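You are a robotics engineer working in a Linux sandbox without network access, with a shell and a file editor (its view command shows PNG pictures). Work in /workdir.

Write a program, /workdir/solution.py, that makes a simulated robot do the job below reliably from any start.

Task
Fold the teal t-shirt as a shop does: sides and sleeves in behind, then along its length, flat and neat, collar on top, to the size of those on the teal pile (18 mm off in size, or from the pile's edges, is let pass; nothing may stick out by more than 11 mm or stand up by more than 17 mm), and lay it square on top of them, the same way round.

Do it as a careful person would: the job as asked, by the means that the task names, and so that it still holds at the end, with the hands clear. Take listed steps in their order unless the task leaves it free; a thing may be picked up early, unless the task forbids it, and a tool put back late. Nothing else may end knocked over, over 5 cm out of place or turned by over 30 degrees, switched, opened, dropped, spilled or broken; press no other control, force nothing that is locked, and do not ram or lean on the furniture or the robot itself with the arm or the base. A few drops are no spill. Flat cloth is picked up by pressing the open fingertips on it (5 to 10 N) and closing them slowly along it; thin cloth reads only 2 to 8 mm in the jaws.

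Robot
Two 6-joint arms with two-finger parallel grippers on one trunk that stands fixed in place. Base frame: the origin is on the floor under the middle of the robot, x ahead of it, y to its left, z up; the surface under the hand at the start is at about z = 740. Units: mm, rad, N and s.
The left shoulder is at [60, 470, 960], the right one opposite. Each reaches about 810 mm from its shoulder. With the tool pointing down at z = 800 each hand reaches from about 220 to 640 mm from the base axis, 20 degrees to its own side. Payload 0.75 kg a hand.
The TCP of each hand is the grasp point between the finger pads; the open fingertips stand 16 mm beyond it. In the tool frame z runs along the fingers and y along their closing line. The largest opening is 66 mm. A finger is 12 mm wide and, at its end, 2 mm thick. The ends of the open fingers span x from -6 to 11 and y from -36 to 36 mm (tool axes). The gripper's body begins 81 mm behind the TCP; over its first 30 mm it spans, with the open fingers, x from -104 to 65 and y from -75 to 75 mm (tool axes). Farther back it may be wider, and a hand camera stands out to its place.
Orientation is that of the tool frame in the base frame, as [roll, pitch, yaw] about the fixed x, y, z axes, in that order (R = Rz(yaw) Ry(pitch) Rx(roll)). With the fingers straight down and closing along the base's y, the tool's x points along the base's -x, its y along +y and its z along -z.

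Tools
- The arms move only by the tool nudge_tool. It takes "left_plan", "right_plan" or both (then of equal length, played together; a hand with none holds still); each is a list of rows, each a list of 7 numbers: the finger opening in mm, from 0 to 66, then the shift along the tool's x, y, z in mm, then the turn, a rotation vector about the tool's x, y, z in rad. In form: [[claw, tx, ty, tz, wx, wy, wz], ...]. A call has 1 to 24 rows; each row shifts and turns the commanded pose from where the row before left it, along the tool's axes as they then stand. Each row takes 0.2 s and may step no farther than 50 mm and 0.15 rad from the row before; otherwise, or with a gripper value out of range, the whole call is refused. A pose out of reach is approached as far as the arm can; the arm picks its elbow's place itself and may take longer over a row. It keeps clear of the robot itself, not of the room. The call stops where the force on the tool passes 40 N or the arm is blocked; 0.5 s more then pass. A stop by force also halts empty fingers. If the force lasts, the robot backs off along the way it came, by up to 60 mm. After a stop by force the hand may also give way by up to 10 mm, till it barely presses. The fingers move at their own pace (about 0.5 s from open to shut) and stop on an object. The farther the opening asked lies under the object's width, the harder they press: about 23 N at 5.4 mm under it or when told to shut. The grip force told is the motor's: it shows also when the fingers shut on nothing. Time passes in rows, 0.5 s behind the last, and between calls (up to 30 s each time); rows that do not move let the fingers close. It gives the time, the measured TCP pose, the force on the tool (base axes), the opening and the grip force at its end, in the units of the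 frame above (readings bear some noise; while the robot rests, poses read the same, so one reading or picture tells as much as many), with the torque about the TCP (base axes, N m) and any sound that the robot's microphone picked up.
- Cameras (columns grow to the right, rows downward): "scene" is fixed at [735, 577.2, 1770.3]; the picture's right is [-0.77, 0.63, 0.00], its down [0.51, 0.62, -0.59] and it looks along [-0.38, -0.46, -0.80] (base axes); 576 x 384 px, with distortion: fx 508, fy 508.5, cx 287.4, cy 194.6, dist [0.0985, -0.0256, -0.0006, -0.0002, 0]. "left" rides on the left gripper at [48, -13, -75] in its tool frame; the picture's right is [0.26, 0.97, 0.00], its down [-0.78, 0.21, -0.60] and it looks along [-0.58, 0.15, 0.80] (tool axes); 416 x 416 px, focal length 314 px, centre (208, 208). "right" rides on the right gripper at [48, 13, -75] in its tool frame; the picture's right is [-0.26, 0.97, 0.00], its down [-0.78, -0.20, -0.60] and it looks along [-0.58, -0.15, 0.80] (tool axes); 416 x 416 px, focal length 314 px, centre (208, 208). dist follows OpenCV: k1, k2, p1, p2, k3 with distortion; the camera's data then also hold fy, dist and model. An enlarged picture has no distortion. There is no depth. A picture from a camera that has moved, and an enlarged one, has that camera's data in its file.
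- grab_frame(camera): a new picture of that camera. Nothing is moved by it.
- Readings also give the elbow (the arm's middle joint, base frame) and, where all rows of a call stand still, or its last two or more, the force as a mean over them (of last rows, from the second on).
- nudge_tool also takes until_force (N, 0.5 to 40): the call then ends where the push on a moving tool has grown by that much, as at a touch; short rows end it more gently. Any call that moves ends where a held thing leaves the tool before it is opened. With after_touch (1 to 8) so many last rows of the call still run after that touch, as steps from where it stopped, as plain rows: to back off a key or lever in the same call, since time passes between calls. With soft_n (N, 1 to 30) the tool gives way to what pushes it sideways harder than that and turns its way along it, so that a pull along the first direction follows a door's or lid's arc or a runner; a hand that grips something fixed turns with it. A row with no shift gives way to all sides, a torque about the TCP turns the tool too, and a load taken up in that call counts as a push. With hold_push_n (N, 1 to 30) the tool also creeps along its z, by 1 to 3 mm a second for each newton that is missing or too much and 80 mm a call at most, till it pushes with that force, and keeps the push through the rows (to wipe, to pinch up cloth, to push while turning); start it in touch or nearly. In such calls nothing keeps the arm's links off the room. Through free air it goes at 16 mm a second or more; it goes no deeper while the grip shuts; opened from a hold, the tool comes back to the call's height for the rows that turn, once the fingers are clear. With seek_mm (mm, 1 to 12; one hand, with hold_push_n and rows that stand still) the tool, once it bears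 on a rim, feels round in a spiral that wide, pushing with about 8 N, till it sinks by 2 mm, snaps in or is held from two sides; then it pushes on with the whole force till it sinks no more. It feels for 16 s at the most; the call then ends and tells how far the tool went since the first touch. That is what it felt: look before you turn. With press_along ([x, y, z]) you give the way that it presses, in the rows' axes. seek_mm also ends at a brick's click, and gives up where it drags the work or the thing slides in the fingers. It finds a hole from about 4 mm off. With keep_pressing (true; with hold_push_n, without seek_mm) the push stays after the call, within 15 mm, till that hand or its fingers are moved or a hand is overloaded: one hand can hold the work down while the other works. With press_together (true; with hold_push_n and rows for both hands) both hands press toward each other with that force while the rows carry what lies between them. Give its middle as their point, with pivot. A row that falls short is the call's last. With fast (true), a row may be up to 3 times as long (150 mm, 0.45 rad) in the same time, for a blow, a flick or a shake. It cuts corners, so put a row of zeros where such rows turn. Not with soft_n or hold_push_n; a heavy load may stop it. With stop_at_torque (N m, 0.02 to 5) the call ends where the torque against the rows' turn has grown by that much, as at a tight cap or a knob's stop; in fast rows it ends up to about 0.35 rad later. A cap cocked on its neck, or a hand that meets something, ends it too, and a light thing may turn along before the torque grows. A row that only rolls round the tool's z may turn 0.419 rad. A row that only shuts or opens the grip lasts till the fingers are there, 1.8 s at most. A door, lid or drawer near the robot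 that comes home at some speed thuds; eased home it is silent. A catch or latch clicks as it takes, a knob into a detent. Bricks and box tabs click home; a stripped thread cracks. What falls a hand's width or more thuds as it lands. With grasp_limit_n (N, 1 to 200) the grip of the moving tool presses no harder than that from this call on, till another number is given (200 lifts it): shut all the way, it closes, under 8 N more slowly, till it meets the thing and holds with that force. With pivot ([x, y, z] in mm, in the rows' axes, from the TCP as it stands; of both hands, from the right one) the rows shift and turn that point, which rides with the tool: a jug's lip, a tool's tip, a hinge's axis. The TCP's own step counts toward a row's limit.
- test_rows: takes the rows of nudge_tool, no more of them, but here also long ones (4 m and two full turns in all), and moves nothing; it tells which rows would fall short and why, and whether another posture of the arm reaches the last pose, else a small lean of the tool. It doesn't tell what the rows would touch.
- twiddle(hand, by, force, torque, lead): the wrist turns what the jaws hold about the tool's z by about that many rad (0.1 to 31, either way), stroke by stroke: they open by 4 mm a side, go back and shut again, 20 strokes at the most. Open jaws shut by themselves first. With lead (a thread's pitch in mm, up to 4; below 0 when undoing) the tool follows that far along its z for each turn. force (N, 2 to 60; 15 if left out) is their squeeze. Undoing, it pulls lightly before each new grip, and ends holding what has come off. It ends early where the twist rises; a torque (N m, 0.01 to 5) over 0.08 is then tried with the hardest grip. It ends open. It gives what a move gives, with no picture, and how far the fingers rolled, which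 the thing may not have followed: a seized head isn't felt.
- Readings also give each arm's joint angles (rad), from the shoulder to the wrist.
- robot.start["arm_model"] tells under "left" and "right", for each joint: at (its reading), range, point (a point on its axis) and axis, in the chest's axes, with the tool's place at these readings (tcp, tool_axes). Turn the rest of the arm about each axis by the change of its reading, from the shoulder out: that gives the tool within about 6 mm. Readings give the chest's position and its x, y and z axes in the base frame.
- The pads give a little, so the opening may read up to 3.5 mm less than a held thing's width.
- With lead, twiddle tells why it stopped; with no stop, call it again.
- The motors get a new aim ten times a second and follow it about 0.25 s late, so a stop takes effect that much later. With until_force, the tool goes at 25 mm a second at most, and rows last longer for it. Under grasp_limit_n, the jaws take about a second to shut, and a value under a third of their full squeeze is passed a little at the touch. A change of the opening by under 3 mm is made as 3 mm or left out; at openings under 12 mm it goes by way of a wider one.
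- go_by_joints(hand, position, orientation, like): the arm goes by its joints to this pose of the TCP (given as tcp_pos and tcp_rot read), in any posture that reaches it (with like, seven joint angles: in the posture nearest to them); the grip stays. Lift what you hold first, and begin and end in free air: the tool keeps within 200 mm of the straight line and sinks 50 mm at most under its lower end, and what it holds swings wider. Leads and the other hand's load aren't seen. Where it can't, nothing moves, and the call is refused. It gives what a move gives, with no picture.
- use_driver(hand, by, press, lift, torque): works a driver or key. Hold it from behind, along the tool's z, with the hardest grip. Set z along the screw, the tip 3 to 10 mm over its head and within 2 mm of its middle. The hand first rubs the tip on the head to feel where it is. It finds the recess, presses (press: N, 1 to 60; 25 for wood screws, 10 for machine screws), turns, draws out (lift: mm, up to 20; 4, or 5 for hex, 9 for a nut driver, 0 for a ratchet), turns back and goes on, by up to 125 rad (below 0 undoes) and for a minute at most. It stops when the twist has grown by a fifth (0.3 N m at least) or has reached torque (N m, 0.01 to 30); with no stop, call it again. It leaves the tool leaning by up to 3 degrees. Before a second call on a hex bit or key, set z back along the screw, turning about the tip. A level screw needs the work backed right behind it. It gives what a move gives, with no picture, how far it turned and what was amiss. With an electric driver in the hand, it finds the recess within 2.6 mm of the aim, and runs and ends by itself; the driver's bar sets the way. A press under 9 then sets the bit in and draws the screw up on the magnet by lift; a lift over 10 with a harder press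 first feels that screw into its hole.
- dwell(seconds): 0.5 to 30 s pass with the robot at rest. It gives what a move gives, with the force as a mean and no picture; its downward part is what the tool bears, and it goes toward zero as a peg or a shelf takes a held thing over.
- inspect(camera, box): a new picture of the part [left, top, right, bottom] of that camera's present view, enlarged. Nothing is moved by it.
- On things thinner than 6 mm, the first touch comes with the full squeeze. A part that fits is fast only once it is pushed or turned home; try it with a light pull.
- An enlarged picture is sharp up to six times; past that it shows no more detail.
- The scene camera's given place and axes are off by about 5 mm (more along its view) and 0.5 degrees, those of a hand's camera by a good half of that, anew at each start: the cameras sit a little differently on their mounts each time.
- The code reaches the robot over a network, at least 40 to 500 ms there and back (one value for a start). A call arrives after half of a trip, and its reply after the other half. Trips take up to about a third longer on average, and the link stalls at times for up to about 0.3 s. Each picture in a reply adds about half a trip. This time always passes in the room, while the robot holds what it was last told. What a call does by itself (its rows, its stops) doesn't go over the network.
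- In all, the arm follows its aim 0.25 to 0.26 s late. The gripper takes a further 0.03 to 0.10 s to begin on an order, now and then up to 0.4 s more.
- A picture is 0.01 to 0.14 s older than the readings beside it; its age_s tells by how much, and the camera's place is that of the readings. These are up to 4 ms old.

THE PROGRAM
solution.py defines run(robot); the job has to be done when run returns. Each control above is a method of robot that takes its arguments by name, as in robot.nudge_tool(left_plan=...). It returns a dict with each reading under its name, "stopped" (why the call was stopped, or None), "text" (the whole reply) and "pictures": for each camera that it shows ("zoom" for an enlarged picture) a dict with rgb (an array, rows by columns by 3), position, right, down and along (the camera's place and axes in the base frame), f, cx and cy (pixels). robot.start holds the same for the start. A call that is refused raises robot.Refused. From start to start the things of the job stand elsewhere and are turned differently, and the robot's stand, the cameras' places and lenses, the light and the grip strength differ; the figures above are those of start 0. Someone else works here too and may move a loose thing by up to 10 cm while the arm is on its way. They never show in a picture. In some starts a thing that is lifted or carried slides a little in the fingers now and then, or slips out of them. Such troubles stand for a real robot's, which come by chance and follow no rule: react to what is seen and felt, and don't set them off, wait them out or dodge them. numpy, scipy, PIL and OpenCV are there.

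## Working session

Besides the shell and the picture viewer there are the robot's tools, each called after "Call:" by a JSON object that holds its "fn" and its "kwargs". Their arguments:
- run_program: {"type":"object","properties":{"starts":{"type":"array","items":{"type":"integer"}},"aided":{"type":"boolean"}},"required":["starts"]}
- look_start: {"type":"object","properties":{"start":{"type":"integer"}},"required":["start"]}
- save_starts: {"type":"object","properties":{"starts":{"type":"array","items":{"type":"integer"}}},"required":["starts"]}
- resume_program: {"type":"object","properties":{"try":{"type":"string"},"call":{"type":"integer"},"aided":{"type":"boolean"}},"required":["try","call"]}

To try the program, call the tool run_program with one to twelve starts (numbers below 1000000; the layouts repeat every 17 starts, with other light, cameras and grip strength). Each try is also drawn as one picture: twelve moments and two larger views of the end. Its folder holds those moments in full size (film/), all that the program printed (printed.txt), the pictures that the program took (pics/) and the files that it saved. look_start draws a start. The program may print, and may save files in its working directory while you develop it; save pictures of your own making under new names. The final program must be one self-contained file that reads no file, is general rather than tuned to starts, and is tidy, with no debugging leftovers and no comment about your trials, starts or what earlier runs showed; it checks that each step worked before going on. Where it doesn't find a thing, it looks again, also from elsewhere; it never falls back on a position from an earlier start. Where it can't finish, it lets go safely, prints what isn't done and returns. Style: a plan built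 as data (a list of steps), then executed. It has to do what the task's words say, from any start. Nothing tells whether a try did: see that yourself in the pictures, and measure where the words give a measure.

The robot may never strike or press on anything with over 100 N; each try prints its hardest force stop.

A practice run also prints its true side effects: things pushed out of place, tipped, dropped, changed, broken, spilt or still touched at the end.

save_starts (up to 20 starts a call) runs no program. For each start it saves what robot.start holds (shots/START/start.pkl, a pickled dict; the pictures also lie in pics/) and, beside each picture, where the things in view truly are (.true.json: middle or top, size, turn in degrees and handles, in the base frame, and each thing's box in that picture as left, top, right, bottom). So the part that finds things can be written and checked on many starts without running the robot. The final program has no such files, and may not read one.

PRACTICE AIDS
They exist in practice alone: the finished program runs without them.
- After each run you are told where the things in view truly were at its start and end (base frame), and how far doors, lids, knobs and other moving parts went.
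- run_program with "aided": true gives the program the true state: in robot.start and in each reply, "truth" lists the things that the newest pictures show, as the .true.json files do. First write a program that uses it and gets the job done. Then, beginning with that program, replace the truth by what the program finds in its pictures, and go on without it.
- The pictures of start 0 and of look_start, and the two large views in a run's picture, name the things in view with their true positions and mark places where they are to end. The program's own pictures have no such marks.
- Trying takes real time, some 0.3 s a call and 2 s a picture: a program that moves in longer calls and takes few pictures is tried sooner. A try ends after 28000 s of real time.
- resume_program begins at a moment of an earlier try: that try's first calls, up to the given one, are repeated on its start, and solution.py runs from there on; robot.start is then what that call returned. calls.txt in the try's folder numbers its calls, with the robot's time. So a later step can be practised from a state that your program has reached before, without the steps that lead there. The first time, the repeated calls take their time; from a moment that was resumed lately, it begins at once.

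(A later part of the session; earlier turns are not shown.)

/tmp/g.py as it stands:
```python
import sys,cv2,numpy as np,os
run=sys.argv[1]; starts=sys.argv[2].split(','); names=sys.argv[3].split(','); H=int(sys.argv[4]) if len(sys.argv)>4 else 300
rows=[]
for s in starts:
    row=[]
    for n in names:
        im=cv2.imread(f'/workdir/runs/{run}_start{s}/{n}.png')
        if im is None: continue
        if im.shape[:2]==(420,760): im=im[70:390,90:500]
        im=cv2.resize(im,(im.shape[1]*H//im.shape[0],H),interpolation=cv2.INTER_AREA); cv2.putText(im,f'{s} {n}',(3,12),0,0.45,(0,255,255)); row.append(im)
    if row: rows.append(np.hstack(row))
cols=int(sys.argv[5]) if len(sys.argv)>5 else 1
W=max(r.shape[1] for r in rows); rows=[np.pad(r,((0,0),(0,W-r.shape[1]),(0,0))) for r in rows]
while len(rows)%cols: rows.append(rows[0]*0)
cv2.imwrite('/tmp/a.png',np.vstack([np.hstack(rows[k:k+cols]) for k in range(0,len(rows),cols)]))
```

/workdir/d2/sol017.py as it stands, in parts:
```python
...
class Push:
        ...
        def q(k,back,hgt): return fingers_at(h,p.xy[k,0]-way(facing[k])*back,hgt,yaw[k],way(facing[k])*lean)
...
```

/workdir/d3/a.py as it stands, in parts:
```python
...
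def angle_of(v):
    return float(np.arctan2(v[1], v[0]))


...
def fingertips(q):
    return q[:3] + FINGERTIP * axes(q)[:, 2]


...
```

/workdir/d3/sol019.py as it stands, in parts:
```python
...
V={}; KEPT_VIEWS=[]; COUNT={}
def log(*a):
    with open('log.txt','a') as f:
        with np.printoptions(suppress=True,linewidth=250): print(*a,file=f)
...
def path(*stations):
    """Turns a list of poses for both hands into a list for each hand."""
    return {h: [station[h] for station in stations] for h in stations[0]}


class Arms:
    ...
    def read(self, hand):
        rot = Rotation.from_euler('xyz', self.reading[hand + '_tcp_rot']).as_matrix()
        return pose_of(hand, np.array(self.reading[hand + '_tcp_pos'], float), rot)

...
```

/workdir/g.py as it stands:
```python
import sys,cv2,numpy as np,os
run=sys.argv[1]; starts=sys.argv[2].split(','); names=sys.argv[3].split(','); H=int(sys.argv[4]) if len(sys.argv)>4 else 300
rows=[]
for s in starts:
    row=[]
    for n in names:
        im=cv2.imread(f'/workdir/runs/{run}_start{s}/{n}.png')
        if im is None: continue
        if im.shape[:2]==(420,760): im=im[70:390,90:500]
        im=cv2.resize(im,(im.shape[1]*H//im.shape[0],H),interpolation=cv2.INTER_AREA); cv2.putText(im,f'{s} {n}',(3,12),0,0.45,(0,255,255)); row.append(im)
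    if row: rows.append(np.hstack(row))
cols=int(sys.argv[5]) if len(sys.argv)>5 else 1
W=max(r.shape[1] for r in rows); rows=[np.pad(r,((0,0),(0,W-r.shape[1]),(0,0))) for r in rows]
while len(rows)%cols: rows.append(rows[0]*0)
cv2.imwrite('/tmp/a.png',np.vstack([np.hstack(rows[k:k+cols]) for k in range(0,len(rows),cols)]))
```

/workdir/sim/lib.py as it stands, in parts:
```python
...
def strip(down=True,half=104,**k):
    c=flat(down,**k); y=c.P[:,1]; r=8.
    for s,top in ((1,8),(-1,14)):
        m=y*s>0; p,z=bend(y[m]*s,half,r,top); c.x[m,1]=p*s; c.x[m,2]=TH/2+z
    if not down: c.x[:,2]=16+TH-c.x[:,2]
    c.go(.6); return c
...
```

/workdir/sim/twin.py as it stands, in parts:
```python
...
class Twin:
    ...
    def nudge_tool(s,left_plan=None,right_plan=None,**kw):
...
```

```bash
cd /workdir; for s in 24 28 32; do echo "=== $s"; awk '/STEP fold the shirt/{f=1} /STEP slide the pile back/{f=0} f' runs/019_start$s/log.txt | grep -v "^  view" | sed -e 's/  */ /g; s/\. / /g; s/\.\]/]/g; s/\[ /[/g; s/, / /g' | cut -c1-330; done
```

```text
=== 24
STEP fold the shirt along its length onto the pile
TAKE left [438 105] -2.86 0 [445.32 107.71 757.64 -0.51 -0.2 -2.76]
TAKE right [343 88] 0.18 0 [332.65 85.88 756.03 0.71 0.13 0.18]
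 t 285.5 | l [483 117 908] [-0.39 -0.29 -2.75] err [-1 2 1] F [-4.7 3.0 -0.7] gap 47.7 | r [297 73 908] [0.71 0.12 0.17] err [4 -5 2] F [0.1 -5.4 0.3] gap 47.7
 t 287.1 | l [446 109 779] [-0.5 -0.2 -2.76] err [1 -2 3] F [-2.9 2.0 1.2] gap 47.7 | r [331 80 781] [0.71 0.13 0.17] err [4 -2 7] F [-1.1 -0.4 0.7] gap 47.7
 t 294.7 | l [449 107 761] [-0.5 -0.21 -2.77] err [4 -6 3] F [-3.0 2.4 9.7] gap 7.4 | r [334 86 760] [0.74 0.14 0.17] err [10 2 7] F [-1.7 -4.5 11.0] gap 7.2
 pinch miss left [4 -0.4 3 ] gap 7.4
 pinch miss right [1.8 0.5 4.2] gap 7.2
PAIR [393.2 96.2] 98.0 0.164
FOLD skew -0.013 length 243 half 48 lean 0.55 end [293 -304]
HANG 200
 t 297.5 | l [442 102 994] [-0.36 -0.26 -2.98] err [-1 -6 -20] F [0.5 0.8 -1.0] gap 6.5 | r [343 83 990] [0.71 0.09 0.17] err [4 -3 -23] F [-0.2 -2.1 -1.7] gap 7.0
 t 302.0 | l [475 -210 1019] [0.68 -1.49 -1.41] err [-0 -4 -13] F [-0.2 2.3 2.0] gap 4.2 | r [502 -330 1020] [-0.29 1.6 1.73] err [1 -4 -12] F [-3.7 0.9 0.5] gap 6.5
 t 303.0 | l [473 -208 1014] [0.67 -1.48 -1.4 ] err [-1 -9 -31] F [0.4 -5.1 -3.1] gap 4.2 | r [504 -330 1023] [-0.3 1.61 1.73] err [3 -5 -21] F [-0.9 -0.2 -1.3] gap 6.5
 TRUTH g1h {'centre': [495.0 -266.0 915.0] 'corners': [[432.0 -280.0 809.0] [534.0 -347.0 823.0] [558.0 -229.0 820.0] [477.0 -198.0 828.0]] 'top_z': 1040.0 'own_corners': [[485.0 -235.0 788.0] [507.0 -298.0 794.0] [474.0 -273.0 862.0] [448.0 -271.0 829.0]] 'lies_open': 0.08 'neck': [529.0 -263.0 803.0]}
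TILT -0.1
 t 305.1 SHORT | l [460 -203 985] [0.73 -1.22 -1.4 ] err [1 -4 -24] F [-0.4 -3.7 -3.7] gap 4.2 | r [484 -329 995] [-0.02 1.37 1.74] err [4 -2 -15] F [3.5 0.0 -0.7] gap 6.3
 NOTE left hand out of reach approached as far as the arm can: row 3 (row 3: the arm is stretched; short by 6.0 mm and 0.052 rad)
 t 306.5 SHORT | l [436 -207 958] [0.68 -1.09 -1.41] err [16 1 -4] F [0.5 -5.7 -1.9] gap 4.2 | r [444 -336 946] [0.04 1.16 1.75] err [4 -2 -12] F [2.9 -0.2 -1.2] gap 6.3
 NOTE left hand out of reach approached as far as the arm can: row 3 (row 3: joint 6 at its end (1 is at the shoulder); short by 25.0 mm and 0.087 rad)
 t 307.5 SHORT | l [428 -209 951] [0.67 -1.08 -1.4 ] err [24 3 11] F [0.8 -6.2 -1.8] gap 4.2 | r [428 -339 924] [0.02 1.1 1.75] err [4 -2 -13] F [2.6 0.9 -1.4] gap 6.3
 NOTE left hand out of reach approached as far as the arm can: row 1 (row 1: joint 6 at its end (1 is at the shoulder); short by 17.0 mm and 0.07 rad)
TROUBLE fold the shirt along its length onto the pile a hand fell short of its aim
HOME [393.93887329 -412.76361084 -0.26454254] [393.27328491 -287.4609375 0.19391504]
 SLAB [398.0 -285.0 771.0] -77.0
 SLAB [412.0 -288.0 750.0] -80.0
 TRUTH {'centre': [464.0 -261.0 840.0] 'corners': [[429.0 -185.0 898.0] [410.0 -352.0 864.0] [536.0 -358.0 765.0] [536.0 -171.0 758.0]] 'top_z': 955.0 'own_corners': [[500.0 -234.0 784.0] [515.0 -313.0 783.0] [467.0 -256.0 795.0] [464.0 -267.0 788.0]] 'lies_open': 0.15 'neck': [542.0 -266.0 743.0]}
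=== 28
STEP fold the shirt along its length onto the pile
TAKE left [442 123] -2.72 0 [449.16 125.9 757.64 -0.5 -0.22 -2.72]
TAKE right [347 106] 0.17 0 [336.47 104.71 756.03 0.71 0.12 0.17]
 t 284.6 | l [486 132 914] [-0.41 -0.29 -2.72] err [-2 -0 6] F [-5.5 3.5 -0.8] gap 47.6 | r [303 101 909] [0.72 0.11 0.16] err [6 3 3] F [-1.4 -4.8 0.7] gap 48.1
 t 286.1 | l [448 127 782] [-0.5 -0.22 -2.72] err [-1 -3 7] F [-1.4 1.0 0.5] gap 47.6 | r [337 107 781] [0.71 0.12 0.16] err [6 6 7] F [-0.1 0.5 1.2] gap 48.1
 t 293.8 | l [451 125 761] [-0.5 -0.24 -2.73] err [0 -7 7] F [-4.9 2.8 9.8] gap 6.7 | r [337 107 761] [0.74 0.14 0.16] err [12 12 9] F [-0.4 -4.0 9.7] gap 6.1
 pinch miss left [1.8 -0.8 3.5] gap 6.7
 pinch miss right [1.3 2.2 5.2] gap 6.1
PAIR [395.8 115.2] 96.0 0.136
FOLD skew -0.032 length 243 half 48 lean 0.55 end [292 -286]
HANG 232
 t 296.5 | l [444 119 999] [-0.39 -0.21 -3 ] err [-1 -6 -15] F [0.0 -0.6 -1.6] gap 3.5 | r [347 110 983] [0.75 0.15 0.14] err [6 3 -28] F [0.7 0.3 -1.7] gap 4.6
 t 300.8 | l [503 -187 1021] [0.72 -1.49 -1.42] err [-2 -2 -10] F [-0.8 3.3 1.3] gap 3.5 | r [530 -296 1019] [-0.26 1.59 1.71] err [-0 5 -13] F [-2.7 1.0 0.5] gap 4.1
 t 301.6 | l [502 -186 1015] [0.72 -1.48 -1.41] err [-5 -7 -27] F [1.6 -6.5 -2.6] gap 3.5 | r [531 -303 1022] [-0.27 1.57 1.71] err [0 7 -24] F [-1.0 1.2 -2.2] gap 4.1
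 TRUTH g1h {'centre': [521.0 -246.0 920.0] 'corners': [[446.0 -255.0 814.0] [534.0 -319.0 998.0] [607.0 -225.0 836.0] [520.0 -171.0 996.0]] 'top_z': 1038.0 'own_corners': [[464.0 -246.0 805.0] [514.0 -248.0 809.0] [477.0 -245.0 855.0] [474.0 -240.0 864.0]] 'lies_open': 0.09 'neck': [514.0 -224.0 814.0]}
TILT 0.1
 t 303.5 SHORT | l [492 -183 994] [0.73 -1.24 -1.41] err [3 -3 -19] F [1.2 -2.4 -4.5] gap 3.5 | r [509 -306 995] [-0.01 1.3 1.73] err [1 8 -18] F [3.0 1.6 -0.7] gap 4.1
 NOTE left hand out of reach approached as far as the arm can: row 3 (row 3: the arm is stretched; short by 11.0 mm and 0.087 rad)
 t 304.7 SHORT | l [489 -185 992] [0.72 -1.23 -1.42] err [6 -4 -11] F [1.7 -3.2 -4.4] gap 3.5 | r [503 -309 985] [0.1 1.22 1.73] err [2 8 -17] F [3.9 1.9 -0.8] gap 4.1
 NOTE left hand out of reach approached as far as the arm can: row 1 (row 1: the arm is stretched; short by 10.0 mm and 0.105 rad)
 t 307.0 | l [334 -231 855] [0.26 -0.93 -1.46] err [11 -17 11] F [-2.4 5.6 0.9] gap 3.5 | r [342 -336 831] [-0.03 0.81 1.73] err [5 9 -12] F [1.3 -0.2 -2.0] gap 4.1
 t 308.1 SHORT | l [291 -232 808] [0.25 -0.92 -1.46] err [-5 -18 -13] F [3.6 -4.1 1.8] gap 3.5 | r [302 -342 812] [-0.03 0.8 1.74] err [-14 7 -20] F [3.6 1.5 -0.1] gap 4.1
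 t 308.9 SHORT | l [290 -232 806] [0.27 -0.94 -1.44] err [9 -9 8] F [4.6 -4.6 6.4] gap 3.5 | r [291 -345 807] [0 0.79 1.73] err [-5 8 -14] F [5.8 1.4 7.3] gap 4.3
 NOTE left hand out of reach approached as far as the arm can: row 1 (row 1: the arm would meet the robot's body; short by 12.0 mm and 0.0 rad)
 t 309.8 | l [279 -228 806] [0.27 -0.93 -1.44] err [8 -8 4] F [4.3 -4.9 3.8] gap 3.5 | r [291 -345 807] [-0.01 0.79 1.73] err [-15 8 -16] F [0.8 2.0 8.0] gap 4.1
 t 311.2 | l [265 -228 801] [0.27 -0.91 -1.43] err [13 -5 -1] F [5.1 -6.7 2.6] gap 44.1 | r [272 -349 803] [-0.03 0.79 1.74] err [-14 7 -20] F [2.1 0.7 0.4] gap 44.4
 t 312.7 SHORT | l [230 -212 917] [0.23 -0.9 -1.46] err [-22 12 -15] F [-0.4 -4.7 -1.8] gap 44.1 | r [264 -352 930] [-0.04 0.79 1.74] err [-22 5 -23] F [0.3 0.0 -1.1] gap 44.4
 t 317.2 SHORT | l [370 17 1028] [0.2 -0.5 -1.04] err [1 43 -40] F [1.1 0.2 -1.5] gap 44.1 | r [357 -527 1050] [0.37 -0.06 -0.19] err [-15 -10 -20] F [0.0 -0.6 -1.3] gap 44.4
 t 318.2 SHORT | l [382 34 1040] [0.2 -0.46 -0.99] err [3 43 -40] F [-0.6 0.3 -2.1] gap 44.1 | r [362 -540 1061] [0.4 -0.16 -0.42] err [-18 -11 -20] F [0.4 -0.8 -1.3] gap 44.4
 t 322.8 SHORT | r [453 -280 1167] [0.84 0.38 -2.4 ] err [40 -29 -17] F [-2.5 -1.7 -1.6] gap 66.1
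PILE [389.02 -280.07 0.2 ] 0.52
 SLAB [395.0 -266.0 771.0] -79.0
 SLAB [406.0 -267.0 750.0] -82.0
 TRUTH {'centre': [383.0 -280.0 800.0] 'corners': [[283.0 -205.0 802.0] [288.0 -373.0 798.0] [493.0 -365.0 790.0] [476.0 -189.0 800.0]] 'top_z': 831.0 'own_corners': [[471.0 -223.0 791.0] [458.0 -300.0 796.0] [444.0 -258.0 797.0] [428.0 -214.0 807.0]] 'lies_open': 0.23 'neck': [484.0 -252.0 793.0]}
PACKET g1 [392.38 -268.73 0.19] len [-124 112] edges [-97 -104 -106 -108 -112 -114 -98] [69 74 79 84 88 93 94] emblem [-75 -9]
 TRUTH g1z {'centre': [383.0 -280.0 800.0] 'corners': [[283.0 -205.0 802.0] [288.0 -373.0 798.0] [493.0 -365.0 790.0] [476.0 -189.0 800.0]] 'top_z': 831.0 'own_corners': [[471.0 -223.0 791.0] [458.0 -300.0 796.0] [444.0 -258.0 797.0] [428.0 -214.0 807.0]] 'lies_open': 0.23 'neck': [484.0 -252.0 793.0]}
=== 32
STEP fold the shirt along its length onto the pile
TAKE left [440 121] -2.89 0 [447.65 123.68 757.64 -0.52 -0.19 -2.79]
TAKE right [345 106] 0.15 0 [334.47 104.72 756.03 0.71 0.11 0.15]
 t 279.7 | l [483 132 913] [-0.42 -0.28 -2.78] err [-5 2 5] F [-5.7 2.6 -0.7] gap 47.7 | r [299 93 905] [0.72 0.1 0.15] err [4 -5 -1] F [-1.1 -5.0 -0.6] gap 48.1
 t 281.1 | l [446 126 784] [-0.52 -0.2 -2.79] err [-2 -1 8] F [-1.1 1.4 0.8] gap 47.7 | r [332 93 771] [0.71 0.1 0.16] err [3 -8 -3] F [-1.2 -4.7 2.0] gap 48.1
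 t 288.6 | l [450 123 763] [-0.51 -0.21 -2.8 ] err [-0 -5 11] F [-1.6 3.4 9.9] gap 5.9 | r [337 108 762] [0.74 0.12 0.15] err [11 -1 -1] F [-1.6 -3.4 10.3] gap 4.4
 pinch miss left [2 -1 5.4] gap 5.9
 pinch miss right [3.1 3.1 5.9] gap 4.4
 t 290.0 | r [330 94 767] [0.71 0.1 0.16] err [4 -7 -7] F [-2.0 -4.8 0.9] gap 47.4
 t 297.2 | r [334 105 762] [0.74 0.11 0.14] err [12 -2 -4] F [-0.6 -4.6 9.9] gap 8.9
 pinch miss right [2.9 0.6 5.9] gap 8.9
PAIR [393.3 113.1] 97.9 0.136
FOLD skew -0.016 length 242 half 48 lean 0.55 end [292 -293]
HANG 236
 t 299.7 | l [438 121 1001] [-0.4 -0.23 -3.01] err [-6 -1 -13] F [0.2 -0.2 -2.3] gap 3.3 | r [341 100 985] [0.75 0.15 0.15] err [3 -4 -26] F [-0.1 0.0 -2.6] gap 7.8
 t 303.8 | l [495 -168 1030] [0.6 -1.2 -1.3] err [-4 1 -7] F [-5.0 2.6 0.2] gap 3.3 | r [536 -290 1028] [-0.36 1.28 1.83] err [2 -4 -8] F [-4.4 0.1 -0.9] gap 5.2
 t 304.7 | l [494 -170 1034] [0.6 -1.21 -1.3 ] err [-8 -2 -10] F [-4.0 2.5 0.8] gap 3.3 | r [537 -290 1029] [-0.36 1.28 1.82] err [3 -6 -16] F [-0.6 0.5 -2.1] gap 5.2
 TRUTH g1h {'centre': [516.0 -226.0 914.0] 'corners': [[445.0 -195.0 808.0] [550.0 -326.0 841.0] [595.0 -183.0 834.0] [450.0 -160.0 794.0]] 'top_z': 1045.0 'own_corners': [[478.0 -163.0 781.0] [535.0 -253.0 792.0] [496.0 -234.0 868.0] [493.0 -196.0 793.0]] 'lies_open': 0.09 'neck': [520.0 -234.0 812.0]}
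TILT 0.05
 t 308.2 | l [318 -221 833] [0.29 -0.75 -1.3 ] err [-0 2 -2] F [-1.8 5.5 0.9] gap 3.3 | r [347 -334 838] [-0.16 0.81 1.85] err [7 1 -1] F [1.4 -0.1 -0.4] gap 5.2
 t 309.2 | l [276 -238 815] [0.29 -0.79 -1.3 ] err [1 -1 4] F [1.1 -0.9 0.9] gap 3.3 | r [311 -352 811] [-0.16 0.83 1.85] err [10 0 2] F [2.9 0.7 4.9] gap 5.2
 t 310.0 | l [275 -235 804] [0.29 -0.79 -1.3 ] err [2 -1 -0] F [2.3 -7.3 2.3] gap 3.3 | r [310 -352 809] [-0.15 0.83 1.85] err [13 0 2] F [4.4 0.2 7.4] gap 5.2
 t 311.4 | l [265 -237 802] [0.3 -0.78 -1.29] err [11 3 -2] F [0.8 -0.3 2.6] gap 44.4 | r [289 -356 805] [-0.17 0.83 1.85] err [11 1 -2] F [4.3 -0.3 3.1] gap 44.4
 t 312.9 | l [254 -237 910] [0.28 -0.78 -1.3 ] err [-1 3 -25] F [-0.2 0.4 -2.1] gap 44.4 | r [277 -358 929] [-0.19 0.83 1.85] err [-1 -1 -8] F [0.1 0.1 -1.1] gap 44.0
 t 317.5 | l [373 -6 1079] [0.21 -0.33 -0.99] err [-7 -1 -1] F [-3.2 4.2 -1.7] gap 44.4 | r [380 -531 1067] [0.38 -0.05 -0.17] err [0 -5 -13] F [0.2 -0.6 -1.3] gap 44.0
 t 321.9 | r [409 -257 1175] [0.67 0.57 -2.18] err [-0 -9 -9] F [-1.7 -1.9 -1.8] gap 65.9
PILE [384.65 -262.74 0.3 ] 0.64
 SLAB [384.0 -262.0 771.0] -72.0
 SLAB [398.0 -263.0 750.0] -75.0
 TRUTH {'centre': [389.0 -261.0 796.0] 'corners': [[273.0 -205.0 797.0] [291.0 -372.0 794.0] [486.0 -361.0 774.0] [477.0 -141.0 800.0]] 'top_z': 843.0 'own_corners': [[477.0 -141.0 800.0] [504.0 -298.0 793.0] [430.0 -245.0 787.0] [479.0 -176.0 788.0]] 'lies_open': 0.27 'neck': [500.0 -259.0 793.0]}
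PACKET g1 [389.18 -265.67 0.29] len [-122 117] edges [-88 -91 -99 -104 -111 -114 -93] [95 100 104 109 113 114 115] emblem [-49 -5]
 TRUTH g1z {'centre': [389.0 -261.0 796.0] 'corners': [[273.0 -205.0 797.0] [291.0 -372.0 794.0] [486.0 -361.0 774.0] [477.0 -141.0 800.0]] 'top_z': 843.0 'own_corners': [[477.0 -141.0 800.0] [504.0 -298.0 793.0] [430.0 -245.0 787.0] [479.0 -176.0 788.0]] 'lies_open': 0.27 'neck': [500.0 -259.0 793.0]}
```

```bash
cd /workdir; python3 g.py 019 24,28,32,21,26 f1,g1h,g1,g1z 300
```

```text
[ WARN:0@0.031] global loadsave.cpp:275 findDecoder imread_('/workdir/runs/019_start24/g1.png'): can't open/read file: check file path/integrity
[ WARN:0@0.031] global loadsave.cpp:275 findDecoder imread_('/workdir/runs/019_start24/g1z.png'): can't open/read file: check file path/integrity
```

View /tmp/a.png

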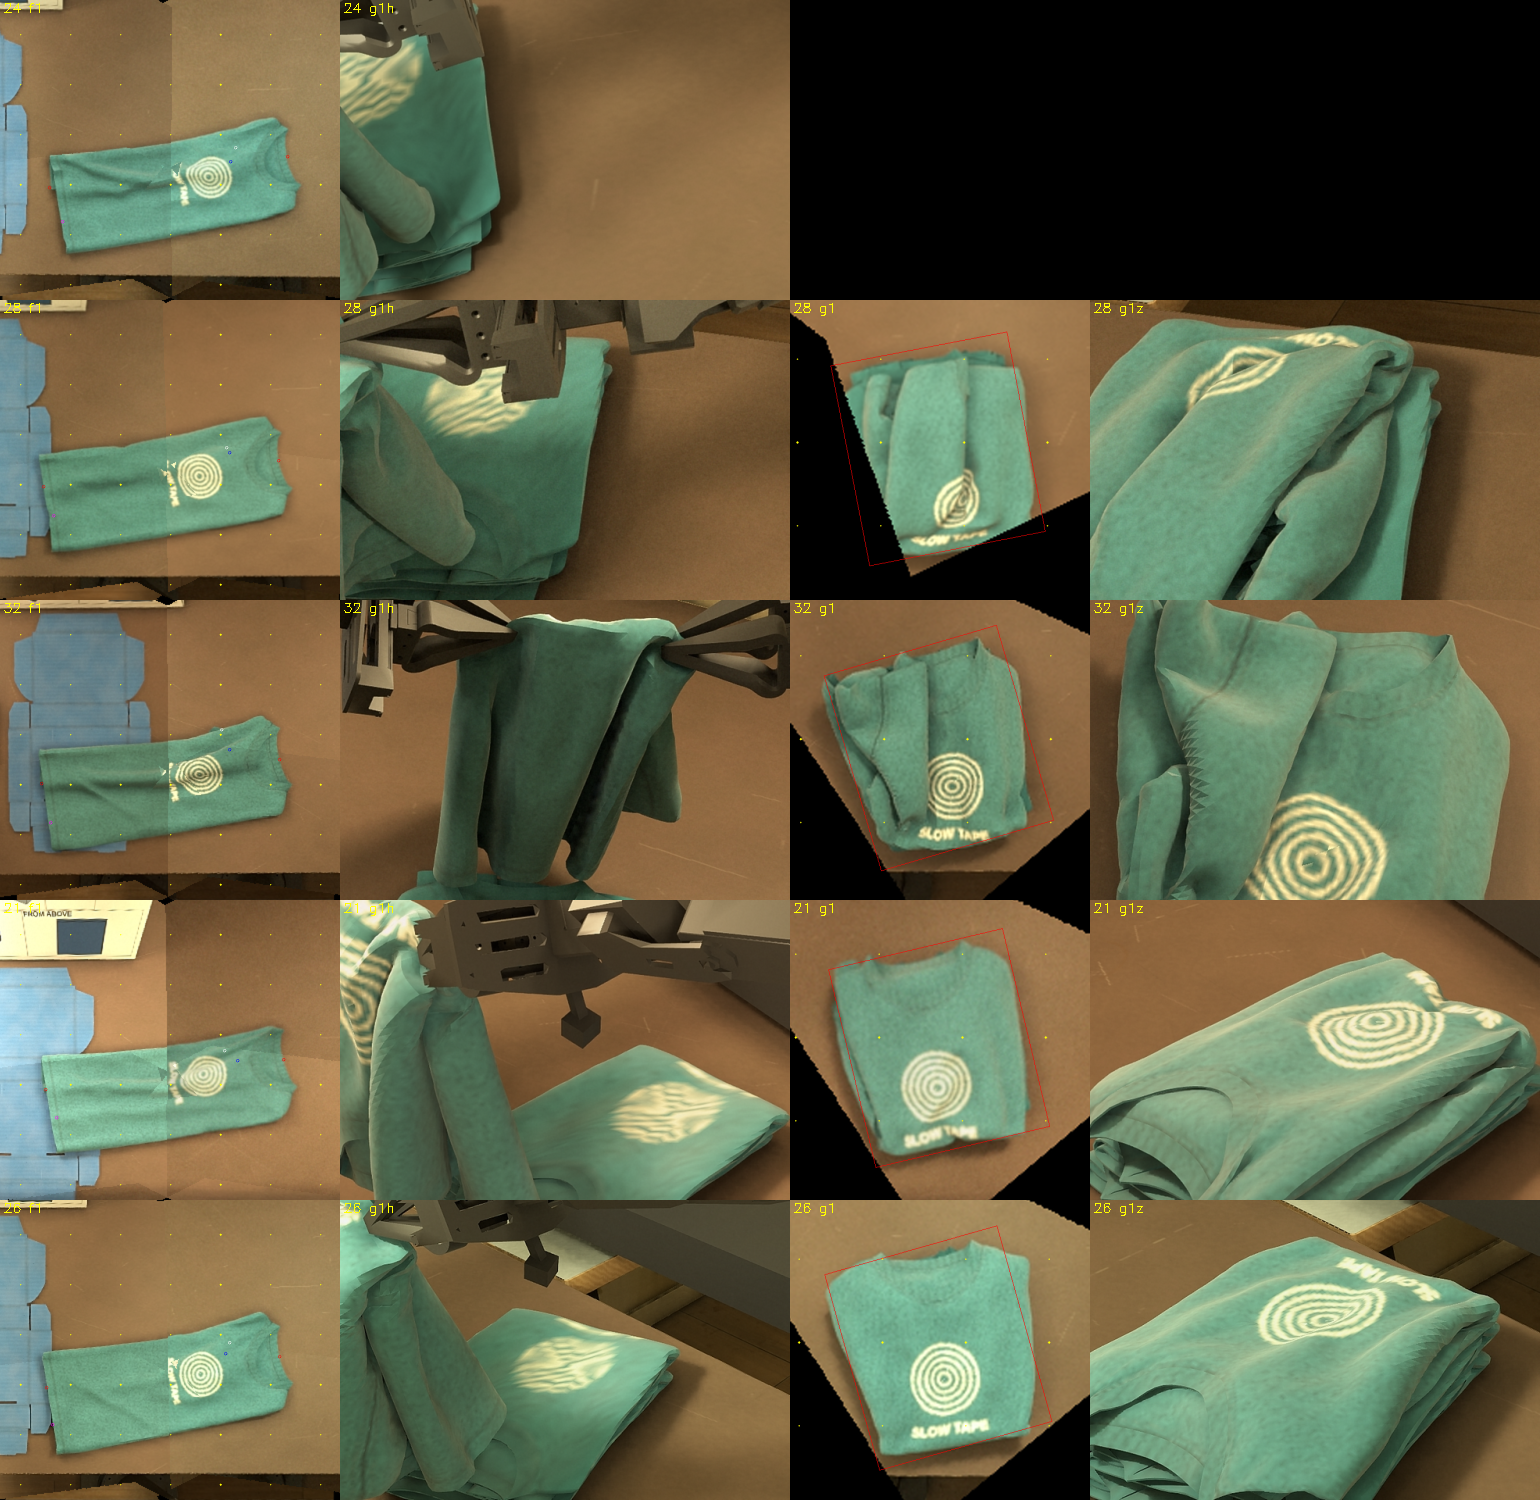

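```bash
cd /workdir; cat > pk.py <<'E'
import sys,re,numpy as np,ast
def spin(v,a):
    c,s=np.cos(a),np.sin(a); v=np.asarray(v,float); return np.stack([v[...,0]*c-v[...,1]*s,v[...,0]*s+v[...,1]*c],-1)
for s in sys.argv[2].split(','):
    try: L=open(f'/workdir/runs/{sys.argv[1]}_start{s}/log.txt').read().split('\n')
    except: continue
    slab=None
    for i,l in enumerate(L):
        if l.startswith('layout'): V=ast.literal_eval(l[l.index('{'):])
        if 'SLAB' in l:
            c=ast.literal_eval(l[l.index('['):l.index(']')+1]); 
            if c[2]>765: slab=(np.array(c[:2]),np.radians(float(l.split(']')[1])+90))
        if l.startswith('FOLD'): fold=l
        if l.startswith('HANG'): hang=l
        if l.startswith('TILT'): tilt=l
        if 'TRUTH g1z' in l:
            t=ast.literal_eval(l[l.index('{'):]); f=lambda P:spin(np.array(P)[...,:2]-slab[0],-slab[1]).round().astype(int).tolist()
            print(s,{k:V[k] for k in sys.argv[3].split(',')} if len(sys.argv)>3 else '',hang,tilt,'top',t['top_z'],'cz',t['centre'][2],'c',f(t['centre']),'corners',f(t['corners']),'own',f(t['own_corners']),'neck',f(t['neck']))
E
python3 pk.py 019 17,18,19,21,22,23,24,26,28,30,32,33 half,loff; python3 g.py 019 17,19,21,26,30,33,18,23 g1,g1z 380 2
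```

```text
17 {'half': 48, 'loff': 0.25} HANG 236 TILT 0.05 top 828.0 cz 798.0 c [-3, -9] corners [[-96, 92], [-126, -83], [89, -119], [111, 87]] own [[91, -8], [96, -95], [46, -3], [54, -4]] neck [107, -21]
18 {'half': 58, 'loff': 0.25} HANG 236 TILT 0.15 top 817.0 cz 794.0 c [-2, -9] corners [[-103, 93], [-128, -79], [74, -141], [112, 120]] own [[123, 88], [92, -76], [77, -37], [50, 7]] neck [112, -24]
19 {'half': 48, 'loff': 0.1} HANG 236 TILT 0.1 top 826.0 cz 797.0 c [4, 3] corners [[-103, 86], [-110, -86], [100, -109], [120, 100]] own [[116, 95], [107, -38], [67, 12], [61, 14]] neck [119, -8]
21 {'half': 58, 'loff': 0.1} HANG 236 TILT 0.1 top 821.0 cz 797.0 c [-2, -7] corners [[-98, 85], [-123, -84], [80, -120], [125, 87]] own [[130, 58], [97, -88], [25, -10], [59, 4]] neck [107, -14]
22 {'half': 48, 'loff': 0.25} HANG 208 TILT 0.05 top 824.0 cz 794.0 c [-52, 18] corners [[-152, 82], [-136, -92], [57, -75], [15, 141]] own [[34, 57], [59, 2], [-17, 0], [5, 46]] neck [51, 23]
23 {'half': 58, 'loff': 0.25} HANG 236 TILT 0.2 top 817.0 cz 791.0 c [1, -66] corners [[-96, 35], [-127, -134], [79, -185], [127, 24]] own [[124, -15], [85, -123], [58, -85], [52, -52]] neck [116, -79]
26 {'half': 58, 'loff': 0.1} HANG 236 TILT 0.1 top 821.0 cz 797.0 c [-1, -6] corners [[-99, 97], [-129, -77], [70, -143], [107, 104]] own [[109, 18], [90, -96], [58, -8], [78, 1]] neck [108, -28]
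28 {'half': 48, 'loff': 0.25} HANG 232 TILT 0.1 top 831.0 cz 800.0 c [-14, -11] corners [[-98, 81], [-125, -85], [77, -116], [94, 60]] own [[83, 28], [55, -45], [50, -1], [42, 45]] neck [90, -3]
30 {'half': 58, 'loff': 0.25} HANG 236 TILT 0.15 top 821.0 cz 796.0 c [-6, 2] corners [[-105, 83], [-118, -87], [102, -90], [95, 117]] own [[119, 50], [71, -87], [41, -21], [39, -16]] neck [110, 8]
32 {'half': 48, 'loff': 0.1} HANG 236 TILT 0.05 top 843.0 cz 796.0 c [5, -1] corners [[-88, 89], [-122, -76], [66, -126], [126, 86]] own [[126, 86], [103, -71], [49, 2], [117, 52]] neck [111, -33]
33 {'half': 58, 'loff': 0.1} HANG 236 TILT 0.1 top 824.0 cz 796.0 c [0, -2] corners [[-109, 90], [-120, -90], [93, -124], [107, 110]] own [[104, 20], [96, -50], [50, -13], [50, 6]] neck [116, -4]
```

View /tmp/a.png

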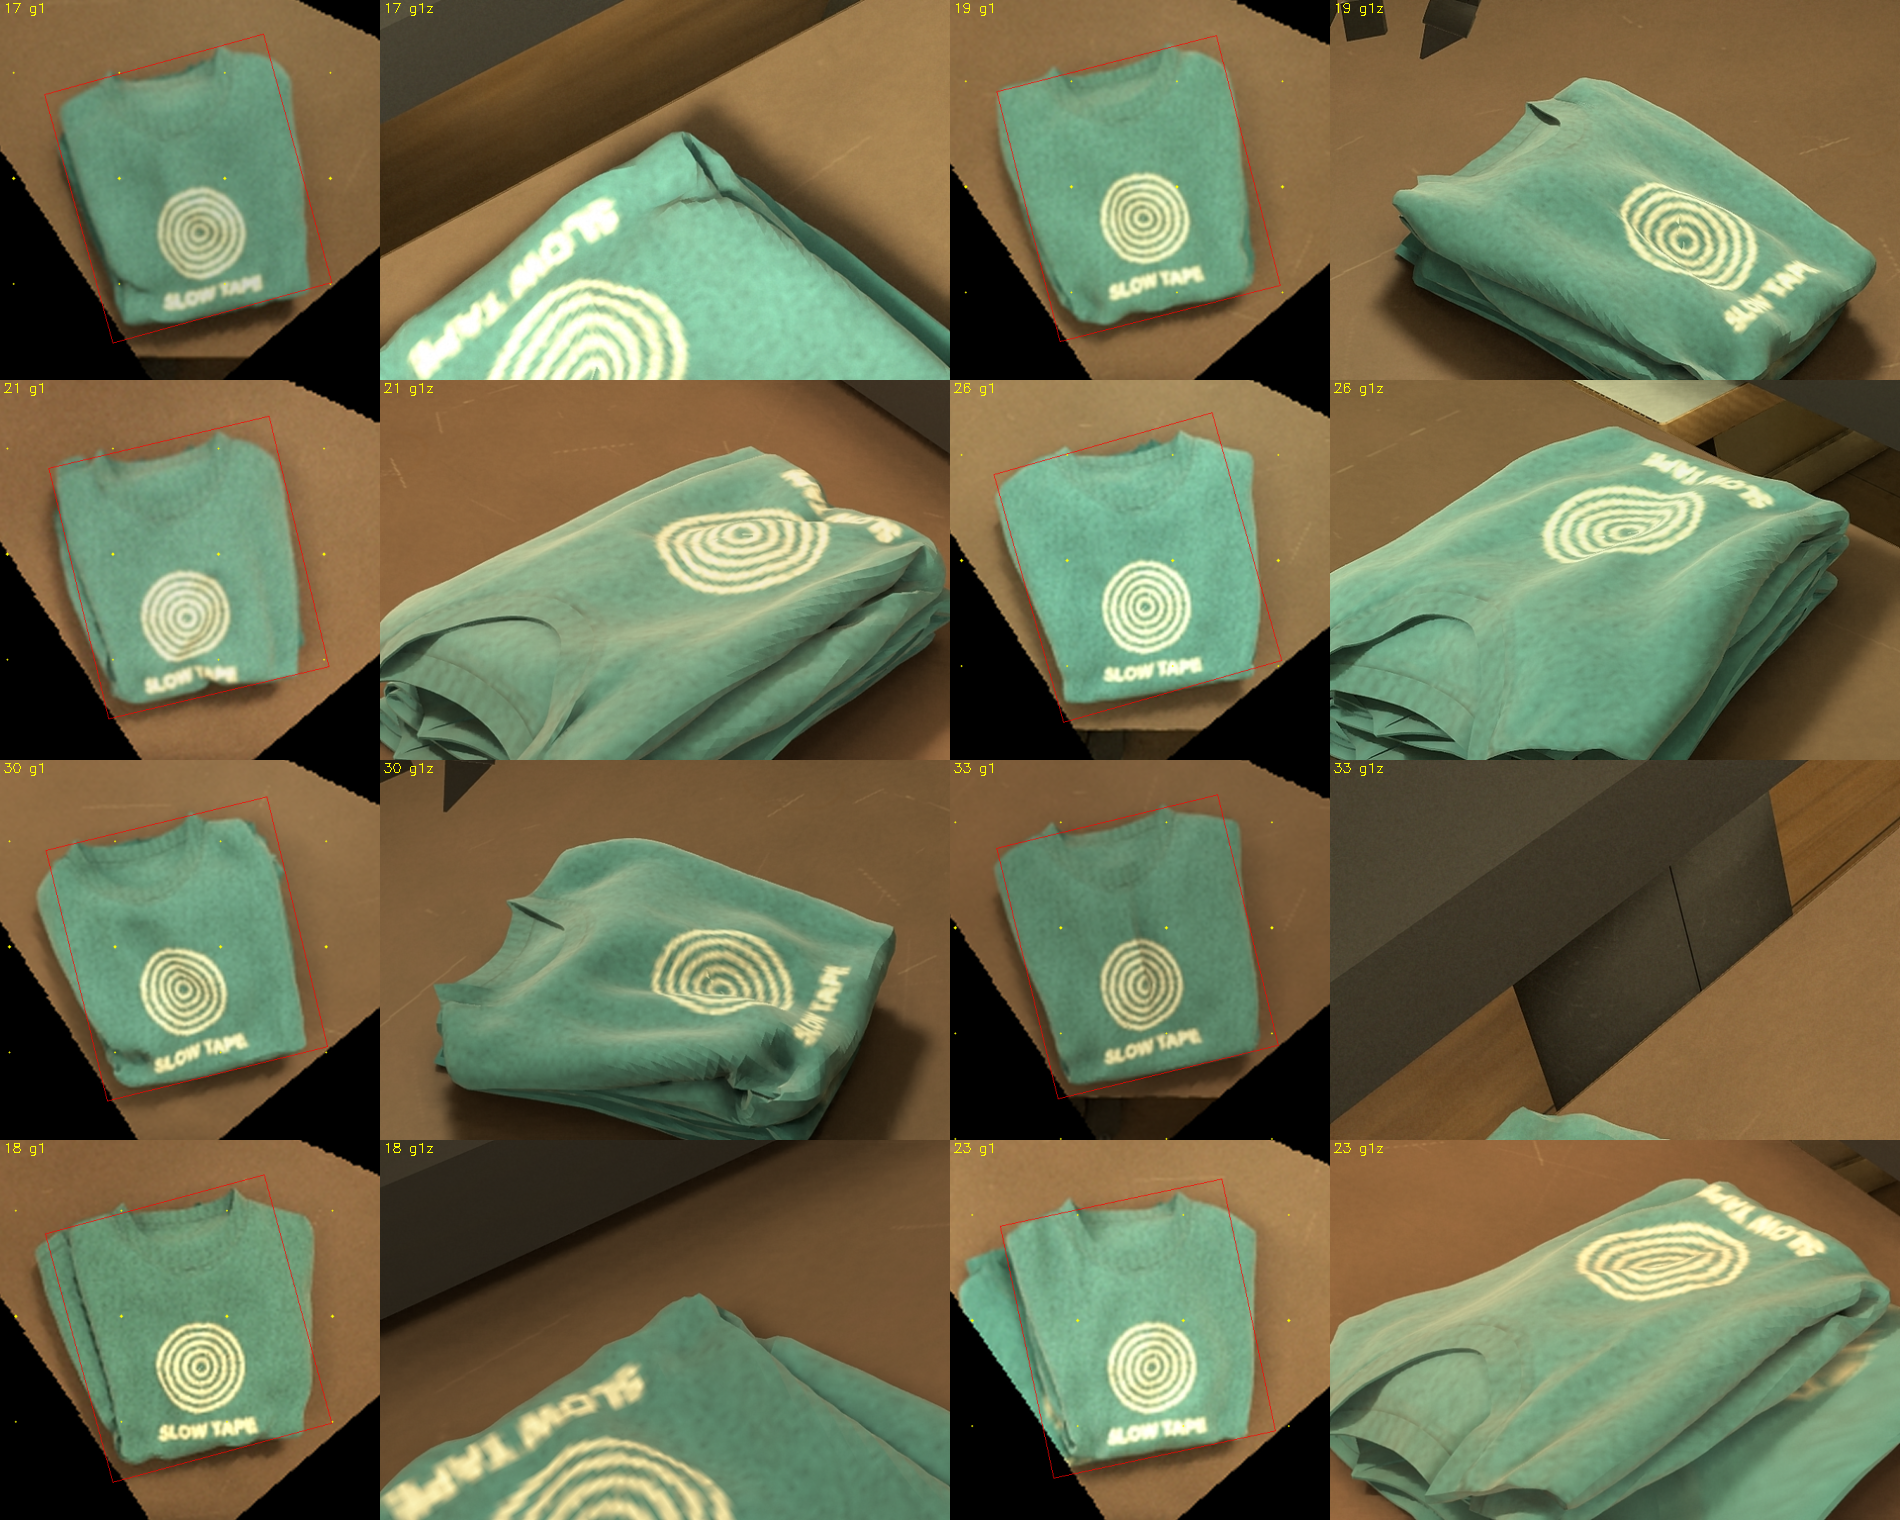

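```bash
cd /workdir; cat > hang.py <<'E'
import sys,re,numpy as np,ast
sys.path.insert(0,'/workdir')
exec(open('d3/a.py').read())
num=lambda t:np.array([float(x) for x in re.findall(r'-?\d+\.?\d*(?:e-?\d+)?',t)])
def hands(l):
    o={}
    for p in l.split('|')[1:]:
        o[p.strip()[0]]=num(p)[:6]
    return o
np.set_printoptions(suppress=True,linewidth=250)
for s in sys.argv[2].split(','):
    try: L=open(f'/workdir/runs/{sys.argv[1]}_start{s}/log.txt').read().split('\n')
    except: continue
    on=False
    for i,l in enumerate(L):
        if 'TRUTH' in l and not on and 'g1' not in l: strip=ast.literal_eval(l[l.index('{'):])
        if l.startswith('F1'): f1=l
        if l.startswith('STEP fold the'): on=True; seq=[]
        if not on: continue
        if l.startswith(' t '): seq.append(hands(l))
        if l.startswith('PAIR'):
            p=num(l); mid,head=p[:2],p[3]
            f=lambda P:spin(np.array(P)[...,:2]-mid,-(head-np.pi/2)).round().astype(int).tolist()
            print(s,'span',p[2],'STRIP neck',f(strip['neck']),'hem',f(strip['own_corners'][:2]))
        if 'TRUTH g1h' in l:
            t=ast.literal_eval(l[l.index('{'):]); a,b=fingertips(seq[-1]['l']),fingertips(seq[-1]['r'])
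            mid=(a+b)/2; head=angle_of(a-b)
            f=lambda P:np.concatenate([spin(np.array(P)[...,:2]-mid[:2],-(head-np.pi/2)),np.array(P)[...,2:]-mid[2]],-1).round().astype(int).tolist()
            print('    HANG head',round(head-np.pi/2,2),'span',round(np.linalg.norm(a-b)),'dz',round(a[2]-b[2]),'neck',f(t['neck']),'hem',f(t['own_corners'][:2]),'mid',mid.round()); seq=[]; hm=mid
        if 'TRUTH g1z' in l:
            t=ast.literal_eval(l[l.index('{'):])
            two=[q for q in seq if len(q)==2]; q=two[-4]
            a,b=fingertips(q['l']),fingertips(q['r']); mid=(a+b)/2; head=angle_of(a-b)
            f=lambda P:np.concatenate([spin(np.array(P)[...,:2]-mid[:2],-(head-np.pi/2)),np.array(P)[...,2:]-mid[2]],-1).round().astype(int).tolist()
            print('    END head',round(head-np.pi/2,2),'span',round(np.linalg.norm(a-b)),'dz',round(a[2]-b[2]),'neck',f(t['neck']),'hem',f(t['own_corners'][:2]),'mid',mid.round(),'hangmid',f(hm),'course',round(angle_of(hm-mid),2)); on=False
E
python3 hang.py 019 17,18,19,21,22,23,24,26,28,30,32,33
```

```text
17 span 94.6 STRIP neck [237, 28] hem [[-237, 29], [-238, -48]]
    HANG head 0.3 span 89 dz 0 neck [53, 13, -220] hem [[-26, 15, -226], [17, -34, -230]] mid [ 520. -230. 1024.]
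    END head 0.2 span 92 dz 4 neck [214, 7, -16] hem [[197, 18, -8], [214, -67, -8]] mid [ 295. -292.  801.] hangmid [233, 16, 223] course 0.27
18 span 116.8 STRIP neck [232, 31] hem [[-248, 41], [-229, -29]]
    HANG head 0.28 span 113 dz 10 neck [10, 12, -215] hem [[26, 58, -228], [-10, -44, -239]] mid [ 519. -228. 1030.]
    END head 0.22 span 116 dz -1 neck [216, -9, -15] hem [[221, 103, -12], [199, -63, -11]] mid [ 293. -288.  798.] hangmid [234, 10, 232] course 0.26
19 span 100.3 STRIP neck [242, 6] hem [[-233, 44], [-225, -23]]
    HANG head 0.22 span 99 dz -9 neck [1, -18, -229] hem [[-6, 61, -242], [-4, -28, -223]] mid [ 530. -229. 1019.]
    END head 0.19 span 99 dz -2 neck [207, 3, -17] hem [[199, 105, -9], [197, -28, -15]] mid [ 304. -285.  799.] hangmid [232, 13, 220] course 0.24
21 span 118.9 STRIP neck [236, 45] hem [[-243, 27], [-226, -30]]
    HANG head 0.18 span 116 dz -19 neck [27, -14, -215] hem [[1, 52, -257], [12, -58, -228]] mid [ 519. -240. 1025.]
    END head 0.13 span 117 dz 2 neck [201, 22, -9] hem [[214, 97, -17], [201, -53, -4]] mid [ 294. -296.  800.] hangmid [230, 27, 225] course 0.25
22 span 94.9 STRIP neck [232, 10] hem [[-239, 29], [-238, -47]]
    HANG head 0.14 span 92 dz -12 neck [34, -11, -205] hem [[-19, 21, -229], [6, -15, -226]] mid [ 500. -256. 1023.]
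    END head 0.08 span 107 dz -24 neck [214, 30, 14] hem [[196, 64, 17], [222, 9, 20]] mid [ 268. -290.  775.] hangmid [235, 15, 248] course 0.14
23 span 110.8 STRIP neck [235, 18] hem [[-240, 31], [-231, -28]]
    HANG head 0.27 span 105 dz 0 neck [12, 23, -219] hem [[-14, 35, -228], [3, -17, -228]] mid [ 523. -226. 1026.]
    END head 0.13 span 108 dz 3 neck [211, 3, -22] hem [[209, 68, -18], [187, -45, -15]] mid [ 295. -275.  799.] hangmid [233, 18, 227] course 0.21
24 span 98.0 STRIP neck [237, 23] hem [[-241, 41], [-228, -30]]
    HANG head 0.23 span 95 dz -9 neck [39, -4, -216] hem [[2, 34, -231], [9, -33, -225]] mid [ 490. -268. 1019.]
26 span 111.4 STRIP neck [238, 30] hem [[-232, 23], [-230, -52]]
    HANG head 0.3 span 103 dz -3 neck [-19, 16, -214] hem [[-26, 29, -219], [-2, -30, -231]] mid [ 521. -230. 1023.]
    END head 0.19 span 108 dz 3 neck [206, -3, -17] hem [[202, 43, -8], [197, -73, -5]] mid [ 298. -293.  800.] hangmid [231, 19, 223] course 0.27
28 span 96.0 STRIP neck [236, 19] hem [[-237, 33], [-225, -28]]
    HANG head 0.22 span 89 dz -6 neck [0, 20, -205] hem [[-54, 10, -214], [-5, -3, -210]] mid [ 519. -244. 1019.]
    END head 0.03 span 97 dz 0 neck [215, 31, 1] hem [[203, 60, -1], [187, -16, 4]] mid [ 270. -289.  792.] hangmid [250, 38, 228] course 0.18
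30 span 115.8 STRIP neck [235, 14] hem [[-244, 22], [-236, -47]]
    HANG head 0.26 span 111 dz 6 neck [26, 10, -207] hem [[0, 33, -222], [-10, -27, -233]] mid [ 530. -233. 1028.]
    END head 0.22 span 115 dz -3 neck [208, 25, -15] hem [[213, 67, -10], [176, -74, -11]] mid [ 298. -288.  799.] hangmid [237, 3, 229] course 0.23
32 span 97.9 STRIP neck [238, 25] hem [[-241, 41], [-234, -38]]
    HANG head 0.34 span 97 dz 5 neck [1, -5, -216] hem [[-15, 76, -247], [9, -28, -236]] mid [ 517. -230. 1028.]
    END head 0.3 span 98 dz -5 neck [207, -28, -3] hem [[220, 92, 4], [200, -66, -3]] mid [ 293. -293.  796.] hangmid [232, -4, 232] course 0.28
33 span 114.6 STRIP neck [238, 18] hem [[-234, 32], [-229, -49]]
    HANG head 0.2 span 111 dz -3 neck [-5, 22, -225] hem [[-14, 23, -220], [-22, -27, -223]] mid [ 514. -238. 1023.]
    END head 0.2 span 114 dz -2 neck [213, 5, -17] hem [[199, 30, -6], [194, -41, -8]] mid [ 285. -294.  799.] hangmid [236, 10, 224] course 0.24
```

```bash
cd /workdir; cp solution.py d3/sol019.py; cat > solution.py <<'E'
def run(robot):
    open('began.txt', 'w').write('x')
    robot.nudge_tool(left_plan=[[66, 0, 0, -2, 0, 0, 0]] * 20)
    r = robot.go_by_joints(hand='right', position=[400, -300, 1000], orientation=[3.14, 0, 3.14])
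    print(r['text'])
    r = robot.nudge_tool(right_plan=[[66, 0, 0, 0, 0, 0, 0]] * 2)
    print(r['text'])
    r = robot.go_by_joints(hand='right', position=[400, -300, 1000], orientation=[3.14, 0, 3.14])
    print(r['text'])
    open('ended.txt', 'w').write('x')
E
```

```text
(no output)
```

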